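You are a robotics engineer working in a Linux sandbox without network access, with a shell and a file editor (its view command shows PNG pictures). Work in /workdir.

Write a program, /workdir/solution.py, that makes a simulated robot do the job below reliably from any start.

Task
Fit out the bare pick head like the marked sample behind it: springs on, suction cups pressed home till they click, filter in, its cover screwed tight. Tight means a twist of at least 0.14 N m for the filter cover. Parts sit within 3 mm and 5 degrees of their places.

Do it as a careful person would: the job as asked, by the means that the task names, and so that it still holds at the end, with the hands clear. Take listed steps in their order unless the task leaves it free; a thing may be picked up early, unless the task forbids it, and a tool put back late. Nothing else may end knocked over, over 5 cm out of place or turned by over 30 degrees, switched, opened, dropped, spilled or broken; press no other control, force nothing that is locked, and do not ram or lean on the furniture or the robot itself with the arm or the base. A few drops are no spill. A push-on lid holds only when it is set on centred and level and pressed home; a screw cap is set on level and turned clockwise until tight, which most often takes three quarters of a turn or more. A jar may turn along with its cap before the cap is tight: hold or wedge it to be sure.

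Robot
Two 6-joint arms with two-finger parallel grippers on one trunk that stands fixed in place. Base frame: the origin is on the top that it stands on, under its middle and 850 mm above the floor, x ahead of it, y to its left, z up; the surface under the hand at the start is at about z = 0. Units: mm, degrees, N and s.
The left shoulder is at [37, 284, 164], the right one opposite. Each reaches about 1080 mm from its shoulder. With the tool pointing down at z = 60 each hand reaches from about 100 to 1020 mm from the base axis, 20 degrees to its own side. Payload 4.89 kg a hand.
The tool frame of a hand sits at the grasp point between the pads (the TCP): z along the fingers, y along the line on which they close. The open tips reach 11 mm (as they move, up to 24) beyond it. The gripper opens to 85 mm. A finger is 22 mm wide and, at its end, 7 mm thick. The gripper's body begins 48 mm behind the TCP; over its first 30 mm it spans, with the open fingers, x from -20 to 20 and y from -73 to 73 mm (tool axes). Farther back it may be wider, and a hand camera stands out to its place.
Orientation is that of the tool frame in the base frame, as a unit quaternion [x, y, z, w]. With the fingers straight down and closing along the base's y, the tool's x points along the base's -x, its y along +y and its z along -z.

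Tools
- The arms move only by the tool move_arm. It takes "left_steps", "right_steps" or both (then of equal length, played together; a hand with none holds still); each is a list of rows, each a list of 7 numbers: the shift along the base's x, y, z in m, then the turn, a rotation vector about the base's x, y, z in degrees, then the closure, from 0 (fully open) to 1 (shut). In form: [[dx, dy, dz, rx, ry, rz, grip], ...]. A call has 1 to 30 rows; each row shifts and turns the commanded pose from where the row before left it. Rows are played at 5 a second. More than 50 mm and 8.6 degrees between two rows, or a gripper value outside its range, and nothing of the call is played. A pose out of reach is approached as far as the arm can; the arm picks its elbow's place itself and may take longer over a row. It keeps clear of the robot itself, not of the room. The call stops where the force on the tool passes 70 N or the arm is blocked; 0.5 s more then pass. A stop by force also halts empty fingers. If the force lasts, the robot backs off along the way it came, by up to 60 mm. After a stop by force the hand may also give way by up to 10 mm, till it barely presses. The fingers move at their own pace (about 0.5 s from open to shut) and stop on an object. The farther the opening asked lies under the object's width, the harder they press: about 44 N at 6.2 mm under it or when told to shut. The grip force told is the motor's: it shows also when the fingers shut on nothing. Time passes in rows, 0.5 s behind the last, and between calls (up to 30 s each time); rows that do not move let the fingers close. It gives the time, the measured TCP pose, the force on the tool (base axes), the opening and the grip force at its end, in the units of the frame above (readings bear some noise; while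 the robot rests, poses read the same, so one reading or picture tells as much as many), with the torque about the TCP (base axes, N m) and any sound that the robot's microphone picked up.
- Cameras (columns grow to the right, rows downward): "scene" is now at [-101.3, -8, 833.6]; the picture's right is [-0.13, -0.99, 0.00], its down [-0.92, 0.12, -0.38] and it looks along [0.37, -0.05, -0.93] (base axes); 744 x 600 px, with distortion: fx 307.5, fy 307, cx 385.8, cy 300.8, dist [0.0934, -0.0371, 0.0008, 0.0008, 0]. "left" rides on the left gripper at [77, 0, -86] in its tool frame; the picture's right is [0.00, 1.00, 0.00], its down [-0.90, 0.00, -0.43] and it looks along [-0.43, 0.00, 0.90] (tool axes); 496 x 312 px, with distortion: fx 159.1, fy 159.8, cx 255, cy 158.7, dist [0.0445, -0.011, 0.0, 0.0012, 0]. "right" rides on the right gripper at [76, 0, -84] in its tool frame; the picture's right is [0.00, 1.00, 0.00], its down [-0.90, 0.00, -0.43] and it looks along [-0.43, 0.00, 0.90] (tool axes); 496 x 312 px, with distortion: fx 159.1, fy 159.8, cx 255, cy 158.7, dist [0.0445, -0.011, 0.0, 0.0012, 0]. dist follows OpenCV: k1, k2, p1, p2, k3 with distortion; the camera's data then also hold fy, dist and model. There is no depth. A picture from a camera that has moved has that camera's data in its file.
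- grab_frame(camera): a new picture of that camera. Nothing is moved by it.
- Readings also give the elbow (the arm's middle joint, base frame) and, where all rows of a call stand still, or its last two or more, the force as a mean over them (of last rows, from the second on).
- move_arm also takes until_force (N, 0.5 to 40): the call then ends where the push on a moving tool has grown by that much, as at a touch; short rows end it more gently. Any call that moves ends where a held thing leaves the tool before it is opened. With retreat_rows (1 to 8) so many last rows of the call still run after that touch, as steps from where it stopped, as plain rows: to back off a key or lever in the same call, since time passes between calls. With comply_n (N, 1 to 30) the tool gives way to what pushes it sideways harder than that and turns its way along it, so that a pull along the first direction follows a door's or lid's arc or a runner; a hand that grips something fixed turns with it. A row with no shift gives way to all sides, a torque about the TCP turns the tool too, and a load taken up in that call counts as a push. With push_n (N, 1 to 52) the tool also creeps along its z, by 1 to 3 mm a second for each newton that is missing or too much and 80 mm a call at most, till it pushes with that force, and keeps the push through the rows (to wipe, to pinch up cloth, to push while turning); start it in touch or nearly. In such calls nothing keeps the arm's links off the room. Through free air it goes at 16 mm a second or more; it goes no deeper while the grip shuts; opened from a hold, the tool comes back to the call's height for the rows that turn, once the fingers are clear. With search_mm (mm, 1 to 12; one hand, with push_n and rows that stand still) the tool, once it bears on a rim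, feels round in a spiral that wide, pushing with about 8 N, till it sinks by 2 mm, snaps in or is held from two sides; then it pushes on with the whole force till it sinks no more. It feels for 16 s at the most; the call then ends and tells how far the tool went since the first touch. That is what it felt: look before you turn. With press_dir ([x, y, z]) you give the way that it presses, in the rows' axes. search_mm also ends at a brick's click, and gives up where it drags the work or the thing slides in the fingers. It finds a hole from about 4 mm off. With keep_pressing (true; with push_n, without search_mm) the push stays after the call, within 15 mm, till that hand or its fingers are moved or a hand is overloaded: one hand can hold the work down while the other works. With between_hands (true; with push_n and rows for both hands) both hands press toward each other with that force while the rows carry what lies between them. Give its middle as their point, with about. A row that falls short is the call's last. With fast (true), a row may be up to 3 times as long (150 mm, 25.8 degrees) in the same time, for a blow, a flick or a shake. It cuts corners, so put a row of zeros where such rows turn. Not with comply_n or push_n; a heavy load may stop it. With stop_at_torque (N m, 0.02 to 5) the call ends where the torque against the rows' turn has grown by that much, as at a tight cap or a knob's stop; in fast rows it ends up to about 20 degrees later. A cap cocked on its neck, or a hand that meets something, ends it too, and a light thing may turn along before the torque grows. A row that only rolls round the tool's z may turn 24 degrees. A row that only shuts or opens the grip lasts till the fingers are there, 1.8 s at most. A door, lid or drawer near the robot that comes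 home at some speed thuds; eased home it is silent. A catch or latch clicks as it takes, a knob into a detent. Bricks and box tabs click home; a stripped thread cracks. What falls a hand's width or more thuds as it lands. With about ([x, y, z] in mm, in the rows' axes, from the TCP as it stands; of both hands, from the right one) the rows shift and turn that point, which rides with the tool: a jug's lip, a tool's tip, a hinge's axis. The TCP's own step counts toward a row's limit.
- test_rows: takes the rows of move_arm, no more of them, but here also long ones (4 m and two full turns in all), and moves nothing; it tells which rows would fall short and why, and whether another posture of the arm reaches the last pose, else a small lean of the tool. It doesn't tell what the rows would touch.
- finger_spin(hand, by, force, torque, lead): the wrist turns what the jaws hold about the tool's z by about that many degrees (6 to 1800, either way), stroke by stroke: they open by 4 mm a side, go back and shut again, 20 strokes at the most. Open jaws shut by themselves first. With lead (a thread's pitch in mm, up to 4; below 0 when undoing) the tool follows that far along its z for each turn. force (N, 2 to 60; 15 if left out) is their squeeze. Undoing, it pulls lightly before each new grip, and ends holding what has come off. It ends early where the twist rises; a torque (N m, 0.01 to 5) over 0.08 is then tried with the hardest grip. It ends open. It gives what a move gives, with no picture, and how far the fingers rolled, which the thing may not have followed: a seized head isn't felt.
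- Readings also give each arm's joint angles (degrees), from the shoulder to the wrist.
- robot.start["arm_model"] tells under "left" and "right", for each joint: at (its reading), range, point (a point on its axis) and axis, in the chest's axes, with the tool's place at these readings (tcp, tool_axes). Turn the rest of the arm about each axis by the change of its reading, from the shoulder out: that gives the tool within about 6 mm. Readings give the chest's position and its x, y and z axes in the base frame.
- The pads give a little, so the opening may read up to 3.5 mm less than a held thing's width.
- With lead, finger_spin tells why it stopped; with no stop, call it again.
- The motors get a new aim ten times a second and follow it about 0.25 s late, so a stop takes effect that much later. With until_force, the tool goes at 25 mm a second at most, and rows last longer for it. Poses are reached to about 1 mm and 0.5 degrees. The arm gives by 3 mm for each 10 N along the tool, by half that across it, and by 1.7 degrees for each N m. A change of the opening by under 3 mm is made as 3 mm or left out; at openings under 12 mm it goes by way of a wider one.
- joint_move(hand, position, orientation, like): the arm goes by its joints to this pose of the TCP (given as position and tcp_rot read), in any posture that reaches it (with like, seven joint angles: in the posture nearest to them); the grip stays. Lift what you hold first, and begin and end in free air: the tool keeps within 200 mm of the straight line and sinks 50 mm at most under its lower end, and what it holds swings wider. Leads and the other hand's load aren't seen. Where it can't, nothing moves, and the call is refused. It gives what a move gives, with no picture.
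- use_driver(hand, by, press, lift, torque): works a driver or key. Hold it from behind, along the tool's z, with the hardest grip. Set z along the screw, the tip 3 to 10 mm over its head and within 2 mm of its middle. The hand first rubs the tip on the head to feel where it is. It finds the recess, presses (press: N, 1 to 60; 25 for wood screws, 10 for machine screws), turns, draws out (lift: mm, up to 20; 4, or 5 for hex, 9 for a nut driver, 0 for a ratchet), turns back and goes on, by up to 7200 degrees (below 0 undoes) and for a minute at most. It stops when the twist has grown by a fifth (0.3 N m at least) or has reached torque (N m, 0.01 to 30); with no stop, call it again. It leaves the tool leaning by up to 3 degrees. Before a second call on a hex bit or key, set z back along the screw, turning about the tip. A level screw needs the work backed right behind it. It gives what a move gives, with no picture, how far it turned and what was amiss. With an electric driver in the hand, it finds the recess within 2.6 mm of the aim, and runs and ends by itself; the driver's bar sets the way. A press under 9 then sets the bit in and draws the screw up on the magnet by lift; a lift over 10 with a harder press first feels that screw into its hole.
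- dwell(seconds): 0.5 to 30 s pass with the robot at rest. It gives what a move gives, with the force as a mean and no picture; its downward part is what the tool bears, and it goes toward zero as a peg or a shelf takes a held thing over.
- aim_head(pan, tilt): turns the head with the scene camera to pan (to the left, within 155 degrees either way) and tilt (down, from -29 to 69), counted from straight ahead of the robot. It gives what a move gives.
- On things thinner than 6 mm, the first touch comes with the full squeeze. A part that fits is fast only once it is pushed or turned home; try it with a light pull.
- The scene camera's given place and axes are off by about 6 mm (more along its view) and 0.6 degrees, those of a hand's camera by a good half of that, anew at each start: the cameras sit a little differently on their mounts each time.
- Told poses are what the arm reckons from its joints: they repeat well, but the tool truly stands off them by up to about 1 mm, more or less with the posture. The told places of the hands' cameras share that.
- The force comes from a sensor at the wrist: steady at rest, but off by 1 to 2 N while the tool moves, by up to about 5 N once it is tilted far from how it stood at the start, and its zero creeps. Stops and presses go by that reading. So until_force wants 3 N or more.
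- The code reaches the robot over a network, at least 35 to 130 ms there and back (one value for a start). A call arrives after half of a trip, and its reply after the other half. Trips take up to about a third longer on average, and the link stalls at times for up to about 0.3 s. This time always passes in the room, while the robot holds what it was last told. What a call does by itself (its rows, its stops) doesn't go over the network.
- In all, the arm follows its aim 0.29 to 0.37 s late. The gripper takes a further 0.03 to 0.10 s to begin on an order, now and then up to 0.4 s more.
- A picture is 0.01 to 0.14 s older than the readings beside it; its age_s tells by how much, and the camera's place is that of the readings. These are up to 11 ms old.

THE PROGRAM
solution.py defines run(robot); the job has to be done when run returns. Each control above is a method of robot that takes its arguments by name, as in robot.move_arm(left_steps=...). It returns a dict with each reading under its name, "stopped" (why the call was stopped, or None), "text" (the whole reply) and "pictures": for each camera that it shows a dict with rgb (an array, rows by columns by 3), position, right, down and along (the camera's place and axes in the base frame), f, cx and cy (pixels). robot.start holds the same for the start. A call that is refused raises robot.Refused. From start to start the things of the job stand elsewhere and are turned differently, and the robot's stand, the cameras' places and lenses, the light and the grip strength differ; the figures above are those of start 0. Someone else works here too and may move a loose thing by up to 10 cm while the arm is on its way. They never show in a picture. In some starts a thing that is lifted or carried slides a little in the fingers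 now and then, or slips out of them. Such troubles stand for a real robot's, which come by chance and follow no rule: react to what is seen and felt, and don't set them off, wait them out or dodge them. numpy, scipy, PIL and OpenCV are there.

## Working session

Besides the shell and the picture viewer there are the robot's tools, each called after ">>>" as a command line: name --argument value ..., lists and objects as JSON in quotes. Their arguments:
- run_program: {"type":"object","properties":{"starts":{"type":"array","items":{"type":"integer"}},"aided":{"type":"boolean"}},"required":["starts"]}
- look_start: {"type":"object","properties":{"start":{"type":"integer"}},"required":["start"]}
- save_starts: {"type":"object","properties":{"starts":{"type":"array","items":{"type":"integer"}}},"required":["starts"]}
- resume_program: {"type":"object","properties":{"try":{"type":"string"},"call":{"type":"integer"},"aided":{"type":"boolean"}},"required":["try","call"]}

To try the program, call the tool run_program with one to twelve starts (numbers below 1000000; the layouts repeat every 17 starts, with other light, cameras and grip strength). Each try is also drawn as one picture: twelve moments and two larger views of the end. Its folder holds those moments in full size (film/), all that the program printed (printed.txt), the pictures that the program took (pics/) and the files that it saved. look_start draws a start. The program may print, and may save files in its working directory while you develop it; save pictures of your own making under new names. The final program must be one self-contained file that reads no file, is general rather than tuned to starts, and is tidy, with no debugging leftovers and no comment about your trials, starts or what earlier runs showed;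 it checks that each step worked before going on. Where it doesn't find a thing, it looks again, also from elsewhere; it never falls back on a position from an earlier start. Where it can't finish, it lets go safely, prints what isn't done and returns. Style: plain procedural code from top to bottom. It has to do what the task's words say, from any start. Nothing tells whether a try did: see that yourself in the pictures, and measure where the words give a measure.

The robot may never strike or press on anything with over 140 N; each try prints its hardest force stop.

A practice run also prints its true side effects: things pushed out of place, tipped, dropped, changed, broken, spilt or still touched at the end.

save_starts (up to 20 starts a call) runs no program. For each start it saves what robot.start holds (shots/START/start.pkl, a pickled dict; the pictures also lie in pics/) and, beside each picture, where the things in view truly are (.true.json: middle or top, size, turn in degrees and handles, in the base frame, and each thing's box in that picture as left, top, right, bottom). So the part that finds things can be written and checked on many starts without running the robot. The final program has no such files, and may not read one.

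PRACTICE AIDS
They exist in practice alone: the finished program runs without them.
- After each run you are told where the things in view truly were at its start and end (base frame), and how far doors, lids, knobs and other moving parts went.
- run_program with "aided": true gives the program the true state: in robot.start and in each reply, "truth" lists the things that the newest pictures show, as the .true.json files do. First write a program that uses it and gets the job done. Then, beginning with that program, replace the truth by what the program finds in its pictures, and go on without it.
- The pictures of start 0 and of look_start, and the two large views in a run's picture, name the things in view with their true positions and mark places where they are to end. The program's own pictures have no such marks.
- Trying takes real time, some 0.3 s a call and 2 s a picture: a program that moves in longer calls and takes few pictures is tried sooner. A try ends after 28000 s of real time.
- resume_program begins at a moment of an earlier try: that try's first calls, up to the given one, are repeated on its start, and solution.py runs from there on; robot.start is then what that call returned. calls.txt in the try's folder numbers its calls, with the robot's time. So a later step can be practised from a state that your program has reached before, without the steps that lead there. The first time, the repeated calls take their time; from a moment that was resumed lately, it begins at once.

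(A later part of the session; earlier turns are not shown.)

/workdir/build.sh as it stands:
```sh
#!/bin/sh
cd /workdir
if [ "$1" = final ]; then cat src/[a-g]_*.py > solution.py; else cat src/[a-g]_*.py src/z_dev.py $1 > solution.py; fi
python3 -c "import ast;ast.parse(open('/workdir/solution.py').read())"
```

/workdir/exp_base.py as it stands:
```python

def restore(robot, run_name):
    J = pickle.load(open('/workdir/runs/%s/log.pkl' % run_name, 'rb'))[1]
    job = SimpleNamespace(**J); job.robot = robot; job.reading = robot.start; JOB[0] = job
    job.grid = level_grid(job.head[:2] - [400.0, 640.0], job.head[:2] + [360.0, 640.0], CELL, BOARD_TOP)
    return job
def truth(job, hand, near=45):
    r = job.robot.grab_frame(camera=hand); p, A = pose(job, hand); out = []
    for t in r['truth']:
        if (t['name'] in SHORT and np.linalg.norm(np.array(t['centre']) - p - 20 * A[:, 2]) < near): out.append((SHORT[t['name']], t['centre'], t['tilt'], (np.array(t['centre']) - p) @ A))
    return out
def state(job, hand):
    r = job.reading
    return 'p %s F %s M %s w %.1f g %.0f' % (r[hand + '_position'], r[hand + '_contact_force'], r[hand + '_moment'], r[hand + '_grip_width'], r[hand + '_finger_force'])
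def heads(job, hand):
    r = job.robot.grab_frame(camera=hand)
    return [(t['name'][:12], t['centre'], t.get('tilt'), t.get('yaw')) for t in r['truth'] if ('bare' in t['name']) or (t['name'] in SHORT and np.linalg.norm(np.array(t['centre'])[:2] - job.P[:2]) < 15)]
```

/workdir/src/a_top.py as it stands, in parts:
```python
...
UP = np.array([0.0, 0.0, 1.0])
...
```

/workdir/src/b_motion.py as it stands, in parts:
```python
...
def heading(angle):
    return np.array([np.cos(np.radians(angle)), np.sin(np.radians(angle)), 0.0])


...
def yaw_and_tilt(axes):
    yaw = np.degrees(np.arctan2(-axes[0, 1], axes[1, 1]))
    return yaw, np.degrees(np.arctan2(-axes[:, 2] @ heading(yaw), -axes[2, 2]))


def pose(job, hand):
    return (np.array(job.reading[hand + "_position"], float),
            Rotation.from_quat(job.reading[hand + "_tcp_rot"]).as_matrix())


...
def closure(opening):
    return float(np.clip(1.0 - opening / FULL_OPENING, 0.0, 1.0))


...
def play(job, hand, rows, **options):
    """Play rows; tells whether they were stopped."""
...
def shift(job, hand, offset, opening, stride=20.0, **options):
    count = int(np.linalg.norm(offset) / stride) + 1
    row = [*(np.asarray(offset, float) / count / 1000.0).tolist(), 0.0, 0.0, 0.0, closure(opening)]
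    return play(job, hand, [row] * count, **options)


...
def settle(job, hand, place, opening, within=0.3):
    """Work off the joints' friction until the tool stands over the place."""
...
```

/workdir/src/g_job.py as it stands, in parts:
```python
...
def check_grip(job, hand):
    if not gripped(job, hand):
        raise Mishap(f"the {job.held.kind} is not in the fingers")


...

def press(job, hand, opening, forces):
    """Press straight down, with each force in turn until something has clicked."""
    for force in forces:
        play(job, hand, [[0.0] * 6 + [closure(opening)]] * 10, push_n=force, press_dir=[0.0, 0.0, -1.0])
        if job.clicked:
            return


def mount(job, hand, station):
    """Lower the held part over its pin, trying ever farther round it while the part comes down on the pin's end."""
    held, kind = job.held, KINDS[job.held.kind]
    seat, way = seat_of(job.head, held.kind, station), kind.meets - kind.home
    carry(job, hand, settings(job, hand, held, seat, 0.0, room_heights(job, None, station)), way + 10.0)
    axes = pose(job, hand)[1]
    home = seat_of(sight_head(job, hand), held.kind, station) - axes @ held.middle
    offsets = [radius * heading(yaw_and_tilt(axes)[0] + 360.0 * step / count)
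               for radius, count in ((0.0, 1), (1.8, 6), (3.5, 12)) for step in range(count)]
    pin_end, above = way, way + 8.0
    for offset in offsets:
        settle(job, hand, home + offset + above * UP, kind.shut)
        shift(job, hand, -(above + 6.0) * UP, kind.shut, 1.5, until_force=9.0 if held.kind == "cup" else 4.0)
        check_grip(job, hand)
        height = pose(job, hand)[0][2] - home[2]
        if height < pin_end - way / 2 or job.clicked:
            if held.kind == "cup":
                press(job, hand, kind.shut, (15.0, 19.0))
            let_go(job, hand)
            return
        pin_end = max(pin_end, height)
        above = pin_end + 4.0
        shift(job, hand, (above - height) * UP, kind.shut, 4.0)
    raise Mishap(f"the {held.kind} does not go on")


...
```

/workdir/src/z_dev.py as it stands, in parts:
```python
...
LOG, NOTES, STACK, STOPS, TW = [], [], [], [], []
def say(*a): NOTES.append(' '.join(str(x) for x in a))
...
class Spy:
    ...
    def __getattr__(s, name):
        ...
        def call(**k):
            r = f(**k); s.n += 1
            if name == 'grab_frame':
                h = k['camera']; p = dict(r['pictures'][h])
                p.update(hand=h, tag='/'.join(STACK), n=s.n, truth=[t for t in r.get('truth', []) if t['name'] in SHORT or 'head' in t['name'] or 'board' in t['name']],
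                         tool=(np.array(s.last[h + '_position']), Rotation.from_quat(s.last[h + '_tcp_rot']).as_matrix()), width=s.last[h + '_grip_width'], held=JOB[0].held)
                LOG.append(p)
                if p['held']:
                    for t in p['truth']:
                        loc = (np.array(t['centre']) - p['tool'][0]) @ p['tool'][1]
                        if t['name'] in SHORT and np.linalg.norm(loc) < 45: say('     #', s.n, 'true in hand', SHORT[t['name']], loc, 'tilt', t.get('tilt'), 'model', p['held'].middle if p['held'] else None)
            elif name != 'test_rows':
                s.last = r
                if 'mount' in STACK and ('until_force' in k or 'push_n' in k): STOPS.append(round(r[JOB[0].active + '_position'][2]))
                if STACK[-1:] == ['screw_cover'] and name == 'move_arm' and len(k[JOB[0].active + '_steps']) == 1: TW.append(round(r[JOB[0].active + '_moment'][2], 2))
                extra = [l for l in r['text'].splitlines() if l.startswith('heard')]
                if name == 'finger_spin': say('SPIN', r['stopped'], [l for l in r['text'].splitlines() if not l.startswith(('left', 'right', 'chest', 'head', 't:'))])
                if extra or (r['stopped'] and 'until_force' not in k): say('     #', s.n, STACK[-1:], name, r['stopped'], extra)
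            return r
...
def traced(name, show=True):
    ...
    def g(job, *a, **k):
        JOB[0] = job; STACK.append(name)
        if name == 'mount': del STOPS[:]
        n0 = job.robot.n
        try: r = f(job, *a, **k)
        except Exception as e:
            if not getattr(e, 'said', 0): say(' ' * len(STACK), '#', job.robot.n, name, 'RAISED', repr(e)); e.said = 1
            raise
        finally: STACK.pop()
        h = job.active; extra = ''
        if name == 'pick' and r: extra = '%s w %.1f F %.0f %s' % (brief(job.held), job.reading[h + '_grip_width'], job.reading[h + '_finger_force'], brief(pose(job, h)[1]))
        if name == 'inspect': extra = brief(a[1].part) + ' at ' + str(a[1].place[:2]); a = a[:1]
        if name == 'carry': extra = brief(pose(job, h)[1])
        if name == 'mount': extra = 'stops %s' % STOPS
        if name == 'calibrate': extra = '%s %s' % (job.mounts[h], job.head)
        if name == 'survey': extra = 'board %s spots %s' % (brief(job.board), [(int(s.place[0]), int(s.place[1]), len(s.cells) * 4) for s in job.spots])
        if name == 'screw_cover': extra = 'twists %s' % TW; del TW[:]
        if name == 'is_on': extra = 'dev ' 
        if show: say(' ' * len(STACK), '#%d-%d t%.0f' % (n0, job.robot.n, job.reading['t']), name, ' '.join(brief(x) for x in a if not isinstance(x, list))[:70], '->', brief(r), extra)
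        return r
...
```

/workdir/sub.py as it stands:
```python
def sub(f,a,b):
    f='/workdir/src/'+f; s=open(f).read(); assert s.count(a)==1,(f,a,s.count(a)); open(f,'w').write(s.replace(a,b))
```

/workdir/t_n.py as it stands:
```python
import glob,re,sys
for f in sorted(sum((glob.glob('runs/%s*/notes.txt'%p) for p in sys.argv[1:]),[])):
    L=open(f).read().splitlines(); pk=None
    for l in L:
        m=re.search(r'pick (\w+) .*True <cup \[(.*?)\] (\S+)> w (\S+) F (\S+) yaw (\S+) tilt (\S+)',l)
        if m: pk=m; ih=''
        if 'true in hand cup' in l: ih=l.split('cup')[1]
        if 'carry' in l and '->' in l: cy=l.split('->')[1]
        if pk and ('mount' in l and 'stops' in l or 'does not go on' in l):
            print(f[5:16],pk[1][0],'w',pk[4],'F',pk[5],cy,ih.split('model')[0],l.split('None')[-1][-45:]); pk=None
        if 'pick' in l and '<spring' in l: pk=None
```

```bash
cd /workdir; for r in 033_start87 033_start92; do grep -n -B4 "does not go on" runs/$r/notes.txt | cut -c1-330; done; grep -l "does not go on" runs/*/notes.txt
```

```text
31-  #268-272 t324 inspect right -> True <cup [ 118.8 -193.    10.5] [0. 0. 1.]> at [ 118.8 -193. ]
32-  #272-283 t340 pick right <cup <cup [ 118.8 -193.    10.5] [0. 0. 1.]>> -> True <cup [ 0.1  0.  19.7] -12.0> w 11.6 F 38 yaw 45 tilt 12
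33-  #283-285 t343 carry right 20.5 -> [277.1  81.   87.3] yaw 45 tilt 12
34-     # 286 true in hand cup [-0.7 -0.6 18.6] tilt 0 model [ 0.1  0.  19.7]
35:  # 311 mount RAISED Mishap('the cup does not go on')
34-  #273-276 t352 inspect right -> True <cup [  89.8 -263.5   10.5] [0. 0. 1.]> at [  89.8 -263.5]
35-  #276-285 t365 pick right <cup <cup [  89.8 -263.5   10.5] [0. 0. 1.]>> -> True <cup [-2.6 -0.  19.9] -32.0> w 12.5 F 21 yaw 45 tilt 32
36-  #285-287 t368 carry right 20.5 -> [281.7  83.6  86.3] yaw 45 tilt 32
37-     # 288 true in hand cup [-1.7  0.5 19.2] tilt 0 model [-2.6 -0.  19.9]
38:  # 321 mount RAISED Mishap('the cup does not go on')
runs/022_start53/notes.txt
runs/030_start70/notes.txt
runs/033_start87/notes.txt
runs/033_start92/notes.txt
runs/048_start90/notes.txt
runs/048_start92/notes.txt
runs/048_start94/notes.txt
runs/048_start95/notes.txt
runs/048_start96/notes.txt
runs/048_start97/notes.txt
```

```bash
cd /workdir; cat > e3.py <<'EOF'
def _run(robot):
    job = restore(robot, '048_start90'); hand='right'; job.active=hand; job.clicked=False
    sh=5.0; job.P=np.array([275,78,68.]); home=np.array([275.35,78.5,87.5])
    rng=np.random.default_rng(1)
    for k in range(30):
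        a=rng.uniform(0,360); o=(0.9,1.5,2.2,3.0,3.8)[k%5]*heading(a); S=(3.0,4.0,6.0)[k%3]
        settle(job, hand, home + o + 15 * UP, sh)
        shift(job, hand, -21 * UP, sh, 1.5, until_force=4.0)
        p0=pose(job,hand)[0]-home; t0=job.reading['t']
        if p0[2]>6:
            play(job, hand, [[0.0] * 6 + [closure(sh)]] * 10, push_n=7.0, search_mm=S, press_dir=[0.0, 0.0, -1.0])
        p=pose(job,hand)[0]-home
        tx=[l for l in job.reading['text'].splitlines() if not l.startswith(('left', 'right', 'chest', 'head', 't:'))]
        print(k,S,p0,p,'%.1fs'%(job.reading['t']-t0),' '.join(tx)[:(260 if k<3 else 0)], (job.reading['stopped'] or '')[14:70] if k>=3 else '')
        if job.clicked: print('click'); break
        shift(job, hand, (15 - p[2]) * UP, sh, 4.0)
    print(heads(job,hand), pose(job,hand)[0])
EOF
cat exp_base.py e3.py > exp.py; ./build.sh exp.py
```

```text
(no output)
```

>>> resume_program --try "048_start90" --call 195 --aided true

```text
start 90: the program ran to its end; ended at 253 s after 10 calls; force stops 0; side effects: ph cup1 is still touched; picture: runs/051_start90/film.png
truly, at the start (base frame, mm): spindle spring middle [331.0, 257.0, 23.0], turned -96.0 degrees; spindle spring middle [309.0, 227.0, 23.0], turned -78.0 degrees; spindle spring middle [233.0, 150.0, 15.0], turned -71.0 degrees; filter cartridge middle [150.0, 7.0, 13.0], turned 173.0 degrees; suction cup middle [207.0, -198.0, 10.0], turned -53.0 degrees; suction cup middle [279.0, -241.0, 10.0], turned -82.0 degrees; suction cup middle [262.0, -163.0, 10.0], turned 55.0 degrees; filter cover middle [186.0, -121.0, 19.0], turned -106.0 degrees; main switch middle [528.0, -295.0, 66.0], turned to 90.0 degrees (shut 0.0, open 90.0); speed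 dial middle [528.0, -375.0, 66.0], turned to 0.0 degrees (shut -60.0, open 60.0); start button middle [462.0, -295.0, 62.0], slid to -0.0 (shut 0.0, open 4.0); copper contact middle [500.0, 354.0, 5.0], turned 81.0 degrees; copper contact middle [500.0, 388.0, 5.0], turned -95.0 degrees; stop button middle [462.0, -375.0, 62.0], slid to -0.0 (shut 0.0, open 4.0); copper contact middle [470.0, 354.0, 5.0], turned 97.0 degrees; copper contact middle [500.0, 421.0, 5.0], turned 81.0 degrees
truly, at the end (base frame, mm): spindle spring middle [275.0, 26.0, 43.0], turned -156.0 degrees; spindle spring middle [275.0, 79.0, 43.0], turned -168.0 degrees; spindle spring middle [275.0, -25.0, 43.0], turned -116.0 degrees; filter cartridge middle [150.0, 7.0, 13.0], turned 173.0 degrees; suction cup middle [207.0, -198.0, 10.0], turned -53.0 degrees; suction cup middle [275.0, 78.0, 68.0], turned -57.0 degrees; suction cup middle [262.0, -163.0, 10.0], turned 55.0 degrees; filter cover middle [186.0, -121.0, 19.0], turned -106.0 degrees; bare pick head middle [275.0, 0.0, 37.0], turned -90.0 degrees; peg board middle [327.0, 212.0, 9.0], turned -96.0 degrees; tarnished contact middle [465.0, -91.0, 5.0], turned -95.0 degrees; tarnished contact middle [465.0, -125.0, 5.0], turned 80.0 degrees; yellow rework tray middle [450.0, -140.0, 14.0], turned -90.0 degrees; tarnished contact middle [430.0, -157.0, 5.0], turned -90.0 degrees; tarnished contact middle [438.0, -189.0, 5.0], turned 86.0 degrees; copper contact middle [440.0, 356.0, 5.0], turned 81.0 degrees
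truly, parts that move: main switch turns from 0 (shut) to 90 (open) degrees: 90 at the start, 90 to 90 on the way, 90 at the end; speed dial turns from -60 (shut) to 60 (open) degrees: 0 at the start, 0 to 0 on the way, 0 at the end; start button slides from 0 (shut) to 4 (open) mm: -0 at the start, -0 to -0 on the way, -0 at the end; stop button slides from 0 (shut) to 4 (open) mm: -0 at the start, -0 to -0 on the way, -0 at the end
0 3.0 [-0.4  0.2 10.4] [-0.2  0.1  0.5] 4.3s the right tool went since the first touch: [0.2, -0.1, -10.0] heard: snap stopped in row 10 (right hand): it sank and bears again, or is held from two sides; the commanded pose is now the measured one 
click
[('spindle spri', [275.0, 79.0, 43.0], 0, -168.0), ('suction cup', [275.0, 78.0, 68.0], 0, -57.0), ('bare pick he', [275.0, 0.0, 37.0], 0, -90.0)] [275.2  78.6  88. ]
```

```bash
cd /workdir; python - <<'EOF'
from sub import sub
sub('g_job.py', '''def press(job, hand, opening, forces):
    """Press straight down, with each force in turn until something has clicked."""
    for force in forces:
        play(job, hand, [[0.0] * 6 + [closure(opening)]] * 10, push_n=force, press_dir=[0.0, 0.0, -1.0])
''','''def press(job, hand, opening, forces, **options):
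    """Press straight down, with each force in turn until something has clicked."""
    for force in forces:
        play(job, hand, [[0.0] * 6 + [closure(opening)]] * 10, push_n=force, press_dir=[0.0, 0.0, -1.0], **options)
''')
sub('g_job.py', '''    offsets = [radius * heading(yaw_and_tilt(axes)[0] + 360.0 * step / count)
               for radius, count in ((0.0, 1), (1.8, 6), (3.5, 12)) for step in range(count)]
''','''    rings = ((0.0, 1), (1.2, 3), (3.0, 4)) if held.kind == "cup" else ((0.0, 1), (1.8, 6), (3.5, 12))
    offsets = [radius * heading(yaw_and_tilt(axes)[0] + 360.0 * step / count)
               for radius, count in rings for step in range(count)]
''')
sub('g_job.py', '''until_force=9.0 if held.kind == "cup" else 4.0)
        check_grip(job, hand)
''','''until_force=4.0)
        if held.kind == "cup" and not job.clicked:
            press(job, hand, kind.shut, (9.0,), search_mm=4.0)
        check_grip(job, hand)
''')
sub('z_dev.py', "say(' ' * len(STACK), '#', job.robot.n, name, 'RAISED', repr(e))", "say(' ' * len(STACK), '#', job.robot.n, name, 'RAISED', repr(e), STOPS if name == 'mount' else '')")
sub('z_dev.py', "if extra or (r['stopped'] and 'until_force' not in k): say('     #', s.n, STACK[-1:], name, r['stopped'], extra)", "if extra or (r['stopped'] and 'until_force' not in k): say('     #', s.n, STACK[-1:], name, (r['stopped'] or '').split('; the comm')[0], extra, [l for l in r['text'].splitlines() if 'first touch' in l])")
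EOF
./build.sh; sed -i 's/\[-45:\]/[-80:]/' t_n.py
```

```text
(no output)
```

>>> run_program --starts '[90,92,94,95,96,97]' --aided true

```text
start 90: the program ran to its end; ended at 589 s after 354 calls; force stops 0; side effects: none; picture: runs/052_start90/film.png
truly, at the start (base frame, mm): spindle spring middle [331.0, 257.0, 23.0], turned -96.0 degrees; spindle spring middle [309.0, 227.0, 23.0], turned -78.0 degrees; spindle spring middle [233.0, 150.0, 15.0], turned -71.0 degrees; filter cartridge middle [150.0, 7.0, 13.0], turned 173.0 degrees; suction cup middle [207.0, -198.0, 10.0], turned -53.0 degrees; suction cup middle [279.0, -241.0, 10.0], turned -82.0 degrees; suction cup middle [262.0, -163.0, 10.0], turned 55.0 degrees; filter cover middle [186.0, -121.0, 19.0], turned -106.0 degrees; main switch middle [528.0, -295.0, 66.0], turned to 90.0 degrees (shut 0.0, open 90.0); speed dial middle [528.0, -375.0, 66.0], turned to 0.0 degrees (shut -60.0, open 60.0); start button middle [462.0, -295.0, 62.0], slid to -0.0 (shut 0.0, open 4.0); copper contact middle [500.0, 354.0, 5.0], turned 81.0 degrees; copper contact middle [500.0, 388.0, 5.0], turned -95.0 degrees; stop button middle [462.0, -375.0, 62.0], slid to -0.0 (shut 0.0, open 4.0); copper contact middle [470.0, 354.0, 5.0], turned 97.0 degrees; copper contact middle [500.0, 421.0, 5.0], turned 81.0 degrees
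truly, at the end (base frame, mm): spindle spring middle [275.0, -26.0, 43.0], turned -113.0 degrees; filter cartridge middle [275.0, -78.0, 48.0], turned 173.0 degrees; suction cup middle [275.0, -26.0, 68.0], turned -21.0 degrees; suction cup middle [275.0, 26.0, 68.0], turned -55.0 degrees; suction cup middle [275.0, 78.0, 68.0], turned 59.0 degrees; filter cover middle [275.0, -78.0, 48.0], turned -120.0 degrees; emergency stop middle [460.0, -560.0, 78.0], slid to 0.0 (shut 0.0, open 8.0); parts scale tare button middle [394.0, -995.0, 19.0], slid to -0.0 (shut 0.0, open 2.0)
truly, parts that move: main switch turns from 0 (shut) to 90 (open) degrees: 90 at the start, 90 to 90 on the way, 90 at the end; speed dial turns from -60 (shut) to 60 (open) degrees: 0 at the start, 0 to 0 on the way, 0 at the end; start button slides from 0 (shut) to 4 (open) mm: -0 at the start, -0 to -0 on the way, -0 at the end; stop button slides from 0 (shut) to 4 (open) mm: -0 at the start, -0 to -0 on the way, -0 at the end; emergency stop slides from 0 (shut) to 8 (open) mm: 0 at the start, 0 to 0 on the way, 0 at the end; parts scale tare button slides from 0 (shut) to 2 (open) mm: -0 at the start, -0 to -0 on the way, -0 at the end; zero button slides from 0 (shut) to 4 (open) mm: -0 at the start, -0 to -0 on the way, -0 at the end; direction switch turns from -45 (shut) to 45 (open) degrees: 45 at the start, 45 to 45 on the way, 45 at the end

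start 92: the program ran to its end; ended at 822 s after 587 calls; force stops 0; side effects: none; picture: runs/052_start92/film.png
truly, at the start (base frame, mm): spindle spring middle [253.0, 354.0, 15.0], turned 110.0 degrees; spindle spring middle [295.0, 236.0, 23.0], turned -74.0 degrees; spindle spring middle [316.0, 151.0, 7.0], turned 16.0 degrees; filter cartridge middle [183.0, 227.0, 13.0], turned 169.0 degrees; suction cup middle [159.0, -126.0, 10.0], turned -59.0 degrees; suction cup middle [259.0, -260.0, 10.0], turned 42.0 degrees; filter cover middle [332.0, -207.0, 19.0], turned -99.0 degrees; main switch middle [528.0, -295.0, 66.0], turned to 90.0 degrees (shut 0.0, open 90.0); start button middle [462.0, -295.0, 62.0], slid to -0.0 (shut 0.0, open 4.0); copper contact middle [500.0, 354.0, 5.0], turned 81.0 degrees; copper contact middle [500.0, 388.0, 5.0], turned -95.0 degrees; tarnished contact middle [465.0, -125.0, 5.0], turned 80.0 degrees; yellow rework tray middle [450.0, -140.0, 14.0], turned -90.0 degrees; copper contact middle [470.0, 354.0, 5.0], turned 97.0 degrees; copper contact middle [470.0, 389.0, 5.0], turned -81.0 degrees; blue parts tray middle [470.0, 405.0, 14.0], turned -90.0 degrees
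truly, at the end (base frame, mm): spindle spring middle [276.0, 26.0, 43.0], turned 20.0 degrees; spindle spring middle [275.0, 78.0, 43.0], turned -120.0 degrees; spindle spring middle [276.0, -26.0, 43.0], turned 48.0 degrees; filter cartridge middle [275.0, -78.0, 48.0], turned 123.0 degrees; suction cup middle [275.0, -26.0, 68.0], turned -45.0 degrees; suction cup middle [275.0, 26.0, 68.0], turned 87.0 degrees; suction cup middle [275.0, 78.0, 68.0], turned -92.0 degrees; filter cover middle [275.0, -78.0, 48.0], turned -62.0 degrees; emergency stop middle [460.0, -560.0, 78.0], slid to 0.0 (shut 0.0, open 8.0); parts scale tare button middle [394.0, -995.0, 19.0], slid to -0.0 (shut 0.0, open 2.0)
truly, parts that move: main switch turns from 0 (shut) to 90 (open) degrees: 90 at the start, 90 to 90 on the way, 90 at the end; start button slides from 0 (shut) to 4 (open) mm: -0 at the start, -0 to -0 on the way, -0 at the end; emergency stop slides from 0 (shut) to 8 (open) mm: 0 at the start, 0 to 0 on the way, 0 at the end; stop button slides from 0 (shut) to 4 (open) mm: -0 at the start, -0 to -0 on the way, -0 at the end; speed dial turns from -60 (shut) to 60 (open) degrees: 0 at the start, 0 to 0 on the way, 0 at the end; direction switch turns from -45 (shut) to 45 (open) degrees: 45 at the start, 45 to 45 on the way, 45 at the end; zero button slides from 0 (shut) to 4 (open) mm: -0 at the start, -0 to -0 on the way, -0 at the end; hood lamp switch turns from 0 (shut) to 90 (open) degrees: 90 at the start, 90 to 90 on the way, 90 at the end
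the filter does not go on; trying again

start 94: the program ran to its end; ended at 618 s after 408 calls; force stops 0; side effects: none; picture: runs/052_start94/film.png
truly, at the start (base frame, mm): spindle spring middle [303.0, 339.0, 23.0], turned -21.0 degrees; spindle spring middle [310.0, 292.0, 23.0], turned -104.0 degrees; spindle spring middle [299.0, 248.0, 23.0], turned -104.0 degrees; filter cartridge middle [154.0, 132.0, 13.0], turned -140.0 degrees; suction cup middle [179.0, -7.0, 10.0], turned -94.0 degrees; suction cup middle [191.0, -197.0, 10.0], turned -68.0 degrees; suction cup middle [190.0, -115.0, 10.0], turned -111.0 degrees; filter cover middle [283.0, -167.0, 19.0], turned -100.0 degrees; copper contact middle [470.0, 404.0, 5.0], turned 97.0 degrees; copper contact middle [440.0, 406.0, 5.0], turned 81.0 degrees; copper contact middle [500.0, 404.0, 5.0], turned 81.0 degrees; copper contact middle [470.0, 439.0, 5.0], turned -81.0 degrees; copper contact middle [440.0, 440.0, 5.0], turned -92.0 degrees; blue parts tray middle [470.0, 455.0, 14.0], turned -90.0 degrees; copper contact middle [500.0, 438.0, 5.0], turned -95.0 degrees; copper contact middle [470.0, 471.0, 5.0], turned 85.0 degrees
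truly, at the end (base frame, mm): spindle spring middle [275.0, 24.0, 43.0], turned -180.0 degrees; filter cartridge middle [275.0, -28.0, 48.0], turned 157.0 degrees; suction cup middle [275.0, 128.0, 68.0], turned -97.0 degrees; suction cup middle [275.0, 76.0, 68.0], turned -59.0 degrees; suction cup middle [275.0, 24.0, 68.0], turned -104.0 degrees; filter cover middle [275.0, -28.0, 48.0], turned -82.0 degrees; parts scale tare button middle [394.0, -945.0, 19.0], slid to -0.0 (shut 0.0, open 2.0); parts scale middle [480.0, -890.0, 9.0], turned -90.0 degrees
truly, parts that move: start button slides from 0 (shut) to 4 (open) mm: -0 at the start, -0 to -0 on the way, -0 at the end; parts scale tare button slides from 0 (shut) to 2 (open) mm: -0 at the start, -0 to -0 on the way, -0 at the end; main switch turns from 0 (shut) to 90 (open) degrees: 90 at the start, 90 to 90 on the way, 90 at the end; stop button slides from 0 (shut) to 4 (open) mm: -0 at the start, -0 to -0 on the way, -0 at the end; speed dial turns from -60 (shut) to 60 (open) degrees: 0 at the start, 0 to 0 on the way, 0 at the end; zero button slides from 0 (shut) to 4 (open) mm: -0 at the start, -0 to -0 on the way, -0 at the end; direction switch turns from -45 (shut) to 45 (open) degrees: 45 at the start, 45 to 45 on the way, 45 at the end; emergency stop slides from 0 (shut) to 8 (open) mm: 0 at the start, 0 to 0 on the way, 0 at the end
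the filter is no longer where it was; trying again

start 95: the program ran to its end; ended at 553 s after 354 calls; force stops 0; side effects: none; picture: runs/052_start95/film.png
truly, at the start (base frame, mm): spindle spring middle [203.0, 246.0, 15.0], turned -108.0 degrees; spindle spring middle [290.0, 269.0, 23.0], turned -90.0 degrees; spindle spring middle [289.0, 224.0, 23.0], turned -90.0 degrees; filter cartridge middle [51.0, 109.0, 13.0], turned 48.0 degrees; suction cup middle [348.0, -201.0, 10.0], turned -104.0 degrees; suction cup middle [91.0, -106.0, 10.0], turned 2.0 degrees; suction cup middle [271.0, -241.0, 10.0], turned -127.0 degrees; filter cover middle [352.0, -147.0, 19.0], turned -65.0 degrees; main switch middle [528.0, -295.0, 66.0], turned to 90.0 degrees (shut 0.0, open 90.0); speed dial middle [528.0, -375.0, 66.0], turned to 0.0 degrees (shut -60.0, open 60.0); start button middle [462.0, -295.0, 62.0], slid to -0.0 (shut 0.0, open 4.0); copper contact middle [500.0, 354.0, 5.0], turned 81.0 degrees; stop button middle [462.0, -375.0, 62.0], slid to -0.0 (shut 0.0, open 4.0); copper contact middle [675.0, -69.0, 7.0], turned -91.0 degrees; black plastic tray middle [731.0, 50.0, 11.0], turned -91.0 degrees; copper contact middle [470.0, 354.0, 5.0], turned 97.0 degrees
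truly, at the end (base frame, mm): spindle spring middle [275.0, -26.0, 43.0], turned -18.0 degrees; spindle spring middle [274.0, 26.0, 43.0], turned -150.0 degrees; spindle spring middle [275.0, 78.0, 43.0], turned -134.0 degrees; filter cartridge middle [275.0, -78.0, 48.0], turned 2.0 degrees; suction cup middle [275.0, -26.0, 68.0], turned -105.0 degrees; suction cup middle [275.0, 26.0, 68.0], turned -102.0 degrees; suction cup middle [275.0, 78.0, 68.0], turned -92.0 degrees; filter cover middle [275.0, -78.0, 48.0], turned -26.0 degrees; emergency stop middle [460.0, -560.0, 78.0], slid to 0.0 (shut 0.0, open 8.0); parts scale tare button middle [394.0, -995.0, 19.0], slid to -0.0 (shut 0.0, open 2.0)
truly, parts that move: main switch turns from 0 (shut) to 90 (open) degrees: 90 at the start, 90 to 90 on the way, 90 at the end; speed dial turns from -60 (shut) to 60 (open) degrees: 0 at the start, 0 to 0 on the way, 0 at the end; start button slides from 0 (shut) to 4 (open) mm: -0 at the start, -0 to -0 on the way, -0 at the end; stop button slides from 0 (shut) to 4 (open) mm: -0 at the start, -0 to -0 on the way, -0 at the end; emergency stop slides from 0 (shut) to 8 (open) mm: 0 at the start, 0 to 0 on the way, 0 at the end; parts scale tare button slides from 0 (shut) to 2 (open) mm: -0 at the start, -0 to -0 on the way, -0 at the end; zero button slides from 0 (shut) to 4 (open) mm: -0 at the start, -0 to -0 on the way, -0 at the end; direction switch turns from -45 (shut) to 45 (open) degrees: 45 at the start, 45 to 45 on the way, 45 at the end

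start 96: the program ran to its end; ended at 1100 s after 938 calls; force stops 0; side effects: none; picture: runs/052_start96/film.png
truly, at the start (base frame, mm): spindle spring middle [271.0, 335.0, 23.0], turned -60.0 degrees; spindle spring middle [294.0, 296.0, 23.0], turned -60.0 degrees; filter cartridge middle [83.0, 265.0, 13.0], turned 22.0 degrees; suction cup middle [197.0, 33.0, 10.0], turned -53.0 degrees; suction cup middle [334.0, -179.0, 10.0], turned -81.0 degrees; suction cup middle [93.0, -142.0, 10.0], turned 44.0 degrees; filter cover middle [292.0, -114.0, 19.0], turned -112.0 degrees; copper contact middle [500.0, 555.0, 5.0], turned -90.0 degrees; copper contact middle [470.0, 556.0, 5.0], turned -80.0 degrees; copper contact middle [500.0, 521.0, 5.0], turned 81.0 degrees; copper contact middle [470.0, 521.0, 5.0], turned 85.0 degrees; copper contact middle [440.0, 553.0, 5.0], turned -84.0 degrees; blue parts tray middle [470.0, 505.0, 14.0], turned -90.0 degrees; copper contact middle [500.0, 488.0, 5.0], turned -95.0 degrees; copper contact middle [440.0, 521.0, 5.0], turned 86.0 degrees; copper contact middle [470.0, 489.0, 5.0], turned -81.0 degrees
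truly, at the end (base frame, mm): spindle spring middle [360.0, 248.0, 15.0], turned 11.0 degrees; spindle spring middle [275.0, 126.0, 43.0], turned -149.0 degrees; spindle spring middle [275.0, 178.0, 43.0], turned -120.0 degrees; filter cartridge middle [83.0, 265.0, 13.0], turned 22.0 degrees; suction cup middle [197.0, 33.0, 10.0], turned -53.0 degrees; suction cup middle [334.0, -179.0, 10.0], turned -81.0 degrees; suction cup middle [93.0, -142.0, 10.0], turned 44.0 degrees; filter cover middle [292.0, -114.0, 19.0], turned -112.0 degrees; parts scale tare button middle [394.0, -895.0, 19.0], slid to -0.0 (shut 0.0, open 2.0); steel parts dish middle [260.0, -1040.0, 21.0], turned -90.0 degrees; parts scale middle [480.0, -840.0, 9.0], turned -90.0 degrees
truly, parts that move: start button slides from 0 (shut) to 4 (open) mm: -0 at the start, -0 to -0 on the way, -0 at the end; main switch turns from 0 (shut) to 90 (open) degrees: 90 at the start, 90 to 90 on the way, 90 at the end; stop button slides from 0 (shut) to 4 (open) mm: -0 at the start, -0 to -0 on the way, -0 at the end; speed dial turns from -60 (shut) to 60 (open) degrees: 0 at the start, 0 to 0 on the way, 0 at the end; zero button slides from 0 (shut) to 4 (open) mm: -0 at the start, -0 to -0 on the way, -0 at the end; emergency stop slides from 0 (shut) to 8 (open) mm: 0 at the start, 0 to 0 on the way, 0 at the end; direction switch turns from -45 (shut) to 45 (open) degrees: 45 at the start, 45 to 45 on the way, 45 at the end; hood lamp switch turns from 0 (shut) to 90 (open) degrees: 90 at the start, 90 to 90 on the way, 90 at the end
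the left hand did not get where it was sent (stopped in row 16 (left hand): the held thing left the tool; the commanded pose is now the measured one); trying again
no spring is to be seen within reach; trying again
no spring is to be seen within reach; trying again
no spring is to be seen within reach; trying again
no spring is to be seen within reach; trying again
no spring is to be seen within reach; trying again
no spring is to be seen within reach; trying again
no spring is to be seen within reach; trying again
Stopped: the spring could not be fitted. Not fitted: spring, cup, cup, cup, filter, cover.

start 97: the program ran to its end; ended at 740 s after 514 calls; force stops 0; side effects: none; picture: runs/052_start97/film.png
truly, at the start (base frame, mm): spindle spring middle [277.0, 654.0, 15.0], turned -159.0 degrees; spindle spring middle [269.0, 541.0, 23.0], turned -82.0 degrees; spindle spring middle [338.0, 392.0, 15.0], turned 104.0 degrees; filter cartridge middle [123.0, 685.0, 13.0], turned -32.0 degrees; suction cup middle [355.0, 229.0, 10.0], turned -175.0 degrees; suction cup middle [364.0, 120.0, 10.0], turned -115.0 degrees; suction cup middle [110.0, 4.0, 10.0], turned 95.0 degrees; filter cover middle [362.0, 45.0, 19.0], turned -145.0 degrees; start button middle [462.0, 5.0, 62.0], slid to -0.0 (shut 0.0, open 4.0); main switch middle [528.0, 5.0, 66.0], turned to 90.0 degrees (shut 0.0, open 90.0); stop button middle [462.0, -75.0, 62.0], slid to -0.0 (shut 0.0, open 4.0); speed dial middle [528.0, -75.0, 66.0], turned to 0.0 degrees (shut -60.0, open 60.0); zero button middle [462.0, -155.0, 62.0], slid to -0.0 (shut 0.0, open 4.0); direction switch middle [528.0, -155.0, 66.0], turned to 45.0 degrees (shut -45.0, open 45.0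); tarnished contact middle [438.0, 111.0, 5.0], turned 86.0 degrees; tarnished contact middle [430.0, 143.0, 5.0], turned -90.0 degrees
truly, at the end (base frame, mm): spindle spring middle [275.0, 274.0, 43.0], turned 51.0 degrees; spindle spring middle [275.0, 377.0, 43.0], turned -82.0 degrees; spindle spring middle [275.0, 326.0, 43.0], turned 149.0 degrees; filter cartridge middle [275.0, 222.0, 48.0], turned 158.0 degrees; suction cup middle [275.0, 274.0, 68.0], turned 138.0 degrees; suction cup middle [275.0, 378.0, 68.0], turned -103.0 degrees; suction cup middle [275.0, 326.0, 68.0], turned -99.0 degrees; filter cover middle [275.0, 222.0, 47.0], turned -159.0 degrees; steel parts dish middle [260.0, -840.0, 21.0], turned -90.0 degrees; parts scale tare button middle [394.0, -695.0, 19.0], slid to -0.0 (shut 0.0, open 2.0); peg board middle [269.0, 541.0, 9.0], turned -82.0 degrees
truly, parts that move: start button slides from 0 (shut) to 4 (open) mm: -0 at the start, -0 to -0 on the way, -0 at the end; main switch turns from 0 (shut) to 90 (open) degrees: 90 at the start, 90 to 90 on the way, 90 at the end; stop button slides from 0 (shut) to 4 (open) mm: -0 at the start, -0 to -0 on the way, -0 at the end; speed dial turns from -60 (shut) to 60 (open) degrees: 0 at the start, 0 to 0 on the way, 0 at the end; zero button slides from 0 (shut) to 4 (open) mm: -0 at the start, -0 to -0 on the way, -0 at the end; direction switch turns from -45 (shut) to 45 (open) degrees: 45 at the start, 45 to 45 on the way, 45 at the end; parts scale tare button slides from 0 (shut) to 2 (open) mm: -0 at the start, -0 to -0 on the way, -0 at the end; emergency stop slides from 0 (shut) to 8 (open) mm: 0 at the start, 0 to 0 on the way, 0 at the end
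the filter does not go on; trying again
```

```bash
cd /workdir; python t_n.py 052 | cut -c1-150; sed -n 1,40p runs/052_start96/notes.txt | cut -c1-260; grep -B4 "does not go" runs/052_start9[27]/notes.txt | cut -c18-260
```

```text
052_start90 r w 12.0 F 24  [275.9  78.5  88.5] yaw 45 tilt 0  [ 0.8 -0.8 20.4] tilt 2   stops [98, 97, 97, 96, 96, 86, 86]
052_start90 r w 12.5 F 20  [276.   26.4  88.8] yaw 45 tilt 0  [ 1.7 -0.3 21.3] tilt 1   stops [90, 89, 89]
052_start90 r w 12.5 F 20  [276.  -25.6  88.9] yaw 60 tilt 0  [ 1.1 -0.4 21.1] tilt 0   stops [99, 89, 89]
052_start92 r w 12.2 F 21  [279.7  81.6  87.5] yaw 45 tilt 22  [-1.5 -0.2 19.5] tilt 0   stops [96, 96, 96, 96, 96, 86, 86]
052_start92 r w 11.8 F 32  [275.9  25.8  88.3] yaw 45 tilt 0  [ 1.4 -0.2 19.8] tilt 0   stops [97, 88, 88]
052_start92 r w 11.8 F 32  [275.9 -26.   88.3] yaw 60 tilt -0  [ 0.7 -0.5 21.2] tilt 0   stops [98, 91, 89]
052_start94 r w 11.9 F 25  [274.3 128.4  87.9] yaw 60 tilt -0  [ 0.4  0.3 19. ] tilt 1   stops [89, 88, 87]
052_start94 r w 11.6 F 33  [275.1  77.3  88.6] yaw 45 tilt 0  [ 1.1 -0.1 20.2] tilt 1   stops [98, 90, 89]
052_start94 r w 11.6 F 32  [274.8  25.1  88.6] yaw 60 tilt -0  [ 0.1  0.5 20.6] tilt 1   stops [98, 89, 89]
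052_start95 r w 12.8 F 15  [275.5  78.2  88.2] yaw 45 tilt 0  [ 1.2 -0.2 19.3] tilt 1   stops [97, 87, 87]
052_start95 r w 12.8 F 15  [275.1  25.9  88.1] yaw 45 tilt 0  [-0.7 -0.  18.8] tilt 0   stops [97, 88, 87]
052_start95 r w 11.5 F 24  [275.5 -25.6  88.2] yaw 60 tilt 0  [ 1.2 -0.2 20. ] tilt 1   stops [90, 89, 88]
052_start97 l w 12.8 F 16  [275.5 378.5  88.6] yaw -0 tilt 0  [ 1.  -0.2 19.3] tilt 1   stops [98, 88, 88]
052_start97 l w 12.8 F 13  [275.3 326.5  88.1] yaw 15 tilt -0  [-0.5 -0.7 18.8] tilt 1   stops [96, 88, 87]
052_start97 l w 12.8 F 13  [275.5 274.1  87.8] yaw -60 tilt 0  [ 0.9 -0.1 19.6] tilt 1   stops [96, 88, 88]
 #5-32 t30 calibrate left -> None [-1.  -3.3  4.1  0.1  0.4 -0.5] [274.8 100.2  28.   90.3 199.6  43.9]
 #32-59 t58 calibrate right -> None [ 0.1 -0.2  3.7 -0.5  0.1  0.2] [275.8  99.7  28.   89.9 199.6  44.1]
 #59-116 t105 survey 0 -> None board ([271.1 334.1   8. ] 120.0) spots [(93, -142, 372), (197, 32, 348), (335, -178, 372), (81, 265, 552), (237, 419, 452), (292, -112, 984), (293, 293, 224), (271, 334, 0), (248, 373, 0)]
  #116-119 t114 inspect left -> True <spring [293.3 295.7  23. ] [0. 0. 1.]> at [293.3 295.7]
  #119-127 t126 pick left <spring <spring [293.3 295.7  23. ] [0. 0. 1.]>> -> True <spring [ 0.4  0.  23.9] 0.0> w 13.9 F 22 yaw -0 tilt 0
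  #127-129 t129 carry left 50.0 -> [276.1 177.4  66.9] yaw -60 tilt 0
     # 130 true in hand spr [ 0.1  0.3 24.4] tilt 0 model [ 0.4  0.  23.9]
 #127-142 t148 mount left 78.0 -> None stops [70, 67]
 #142-145 t150 is_on left spring 78.0 -> True dev 
  #145-148 t152 inspect left -> True <spring [270.7 334.6  23. ] [0. 0. 1.]> at [270.7 334.6]
  #148-156 t165 pick left <spring <spring [270.7 334.6  23. ] [0. 0. 1.]>> -> True <spring [-0.8 -0.  23.6] -12.0> w 13.7 F 24 yaw 15 tilt 12
  #156-158 t170 carry left 50.0 -> [276.9 121.8  66.3] yaw -75 tilt 12
     # 159 true in hand spr [-1.1 -0.4 23.6] tilt 0 model [-0.8 -0.  23.6]
 #156-166 t184 mount left 26.0 -> None stops [70, 66]
 #166-169 t186 is_on left spring 26.0 -> True dev 
  #169-172 t189 inspect left -> True None at [248.6 373.1]
  #172-175 t191 inspect left -> True <spring [238.5 419.4   6.8] [-0.4  0.9  0. ]> at [238.5 419.4]
  #175-184 t210 pick left <spring <spring [238.5 419.4   6.8] [-0.4  0.9  0. ]>> -> True <spring [ 1.7  0.  22.4] -60.0> w 13.9 F 24 yaw 116 tilt -30
     # 186 ['carry'] move_arm stopped in row 16 (left hand): the held thing left the tool ['heard: thud'] []
   # 186 carry RAISED Mishap('the left hand did not get where it was sent (stopped in row 16 (left hand): the held thing left the tool; the commanded pose is now the measured one)') 
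 #191-194 t224 is_on left spring -26.0 -> False dev 
 #194-251 t268 survey 1 -> None board ([271.1 334.1   8. ] 120.0) spots [(93, -142, 364), (198, 33, 360), (335, -178, 400), (81, 265, 552), (292, -112, 996), (293, 295, 0), (271, 334, 0), (248, 373, 0)]
  #253-256 t284 inspect left -> True None at [293.6 295.1]
  #256-259 t286 inspect left -> True None at [271.1 334.1]
  #259-262 t288 inspect left -> True None at [248.6 373.1]
  #262-265 t294 inspect left -> True <filter [ 82.7 264.4  13. ] [0. 0. 1.]> at [ 82.7 264.4]
  #267-270 t305 inspect right -> True <cover [ 293.  -114.3   19. ] [0. 0. 1.]> at [ 293.  -114.3]
  #272-275 t317 inspect left -> True <cup [197.3  33.1  10.5] [0. 0. 1.]> at [197.3  33.1]
  #277-280 t330 inspect right -> True <cup [  94.1 -142.2   10.5] [0. 0. 1.]> at [  94.1 -142.2]
  #280-286 t334 inspect right -> True <cup [ 334.3 -179.1   10.5] [0. 0. 1.]> at [ 334.3 -179.1]
  # 286 fetch RAISED Mishap('no spring is to be seen within reach') 
 #288-291 t341 is_on right spring -26.0 -> False dev 
 #291-362 t405 survey 2 -> None board ([269.1 336.1   8. ] 120.0) spots [(95, -142, 384), (198, 32, 376), (334, -178, 412), (82, 267, 752), (293, -114, 928), (291, 297, 0), (269, 336, 0), (246, 375, 0)]
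  #362-365 t416 inspect left -> True None at [291.6 297.1]
  #365-368 t418 inspect left -> True None at [269.1 336.1]
  #368-371 t421 inspect left -> True None at [246.6 375.1]
  #371-377 t427 inspect left -> True <filter [ 82.7 264.3  13. ] [0. 0. 1.]> at [ 82.7 264.3]
  #379-382 t438 inspect right -> True <cover [ 293.2 -114.    19. ] [0. 0. 1.]> at [ 293.2 -114. ]
  #384-387 t449 inspect left -> True <cup [197.5  33.1  10.5] [0. 0. 1.]> at [197.5  33.1]
  #389-392 t461 inspect right -> True <cup [  94.  -142.3   10.5] [0. 0. 1.]> at [  94.  -142.3]
notes.txt-  #302-305 t422 inspect left -> True <filter [183.1 227.2  13. ] [0. 0. 1.]> at [183.1 227.2]
notes.txt-  #305-314 t436 pick left <filter <filter [183.1 227.2  13. ] [0. 0. 1.]>> -> True <filter [-0.4  0.  20.9] -12.0> w 17.1 F 31 yaw -15 tilt 12
notes.txt-  #314-316 t440 carry left 25.0 -> [278.6 -81.2  68.5] yaw -45 tilt 12
notes.txt-     # 317 true in hand fil [-0.8  0.6 21.4] tilt 0 model [-0.4  0.  20.9]
notes.txt:  # 451 mount RAISED Mishap('the filter does not go on') [83, 85, 85, 77, 85, 85, 84, 85, 84, 85, 85, 85, 85, 85, 85, 85, 85, 85, 85]

notes.txt-  #244-247 t331 inspect left -> True <filter [123.7 685.5  13. ] [0. 0. 1.]> at [123.7 685.5]
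notes.txt-  #247-254 t347 pick left <filter <filter [123.7 685.5  13. ] [0. 0. 1.]>> -> True <filter [ 0.7  0.  21.8] 0.0> w 17.6 F 22 yaw 105 tilt 0
notes.txt-  #254-256 t354 carry left 25.0 -> [275.8 221.9  69.8] yaw -60 tilt -0
notes.txt-     # 257 true in hand fil [ 1.1 -0.2 22.1] tilt 0 model [ 0.7  0.  21.8]
notes.txt:  # 379 mount RAISED Mishap('the filter does not go on') [84, 86, 86, 86, 84, 86, 86, 86, 86, 86, 86, 86, 86, 86, 85, 86, 86, 86, 86]
```

```bash
cd /workdir; for k in -78.0; do grep -h "mount .* $k -> None\|filter does not\|cover does not go" runs/0[2-5]*/notes.txt | sed 's/.*stops//; s/.*Mishap//' | awk '{printf "%s ", $0} END {print ""}' | sed 's/, /,/g' | fold -w 230; done; python - <<'EOF'
import glob,re,collections
C=collections.defaultdict(collections.Counter)
for f in sorted(glob.glob('/workdir/runs/0[2-5]*/notes.txt')):
    k=None
    for l in open(f):
        m=re.search(r'pick .*True <(\w+) ',l)
        if m: k=m[1]
        m=re.search(r'mount .*stops (\[.*\])',l)
        if m: C[k][len(eval(m[1]))]+=1
        if 'does not go on' in l: C[k]['fail']+=1
for k in C: print(k,dict(C[k]))
EOF
```

```text
 [66]  [76]  [68]  [76]  [69]  [76]  [69]  [76]  [69]  [76]  [69]  [76]  [69]  [76]  [69]  [76]  [70]  [76]  [69]  [76]  [69]  [76]  [70]  [76]  [70]  [76]  [68]  [76]  [69]  [76]  [69]  [76]  [69]  [76]  [69]  [77]  [76]  [70]  [
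78]  [76]  [69]  [76]  [70]  [76]  [70]  [77]  [70]  [75]  [69]  [76]  [69]  [76]  [70]  [76]  [82,83,84,83,84,84,68]  [76]  [66]  [76]  [69]  [76]  [69]  [76]  [67]  [76]  [70]  [72]  [69]  [76]  [83,85,85,69]  [76]  [76]  [70]  
[76]  [68]  [69]  [76]  [70]  [76]  [69]  [76]  [69]  [78]  [69]  [76]  [82,84,84,68]  [76]  [68]  [76]  [70]  [76]  [69]  [76] ('the filter does not go on') [83,85,85,77,85,85,84,85,84,85,85,85,85,85,85,85,85,85,85]  [69]  [76]  
[70]  [72]  [67]  [77] ('the filter does not go on') [84,86,86,86,84,86,86,86,86,86,86,86,86,86,85,86,86,86,86]  [70]  [77] 
spring {2: 172, 1: 3, 4: 2, 7: 1, 5: 1, 3: 1}
cup {2: 137, 'fail': 17, 5: 2, 1: 2, 8: 2, 3: 15, 6: 1, 4: 3, 11: 1, 7: 2}
filter {1: 46, 7: 1, 4: 2, 'fail': 2}
cover {1: 51}
```

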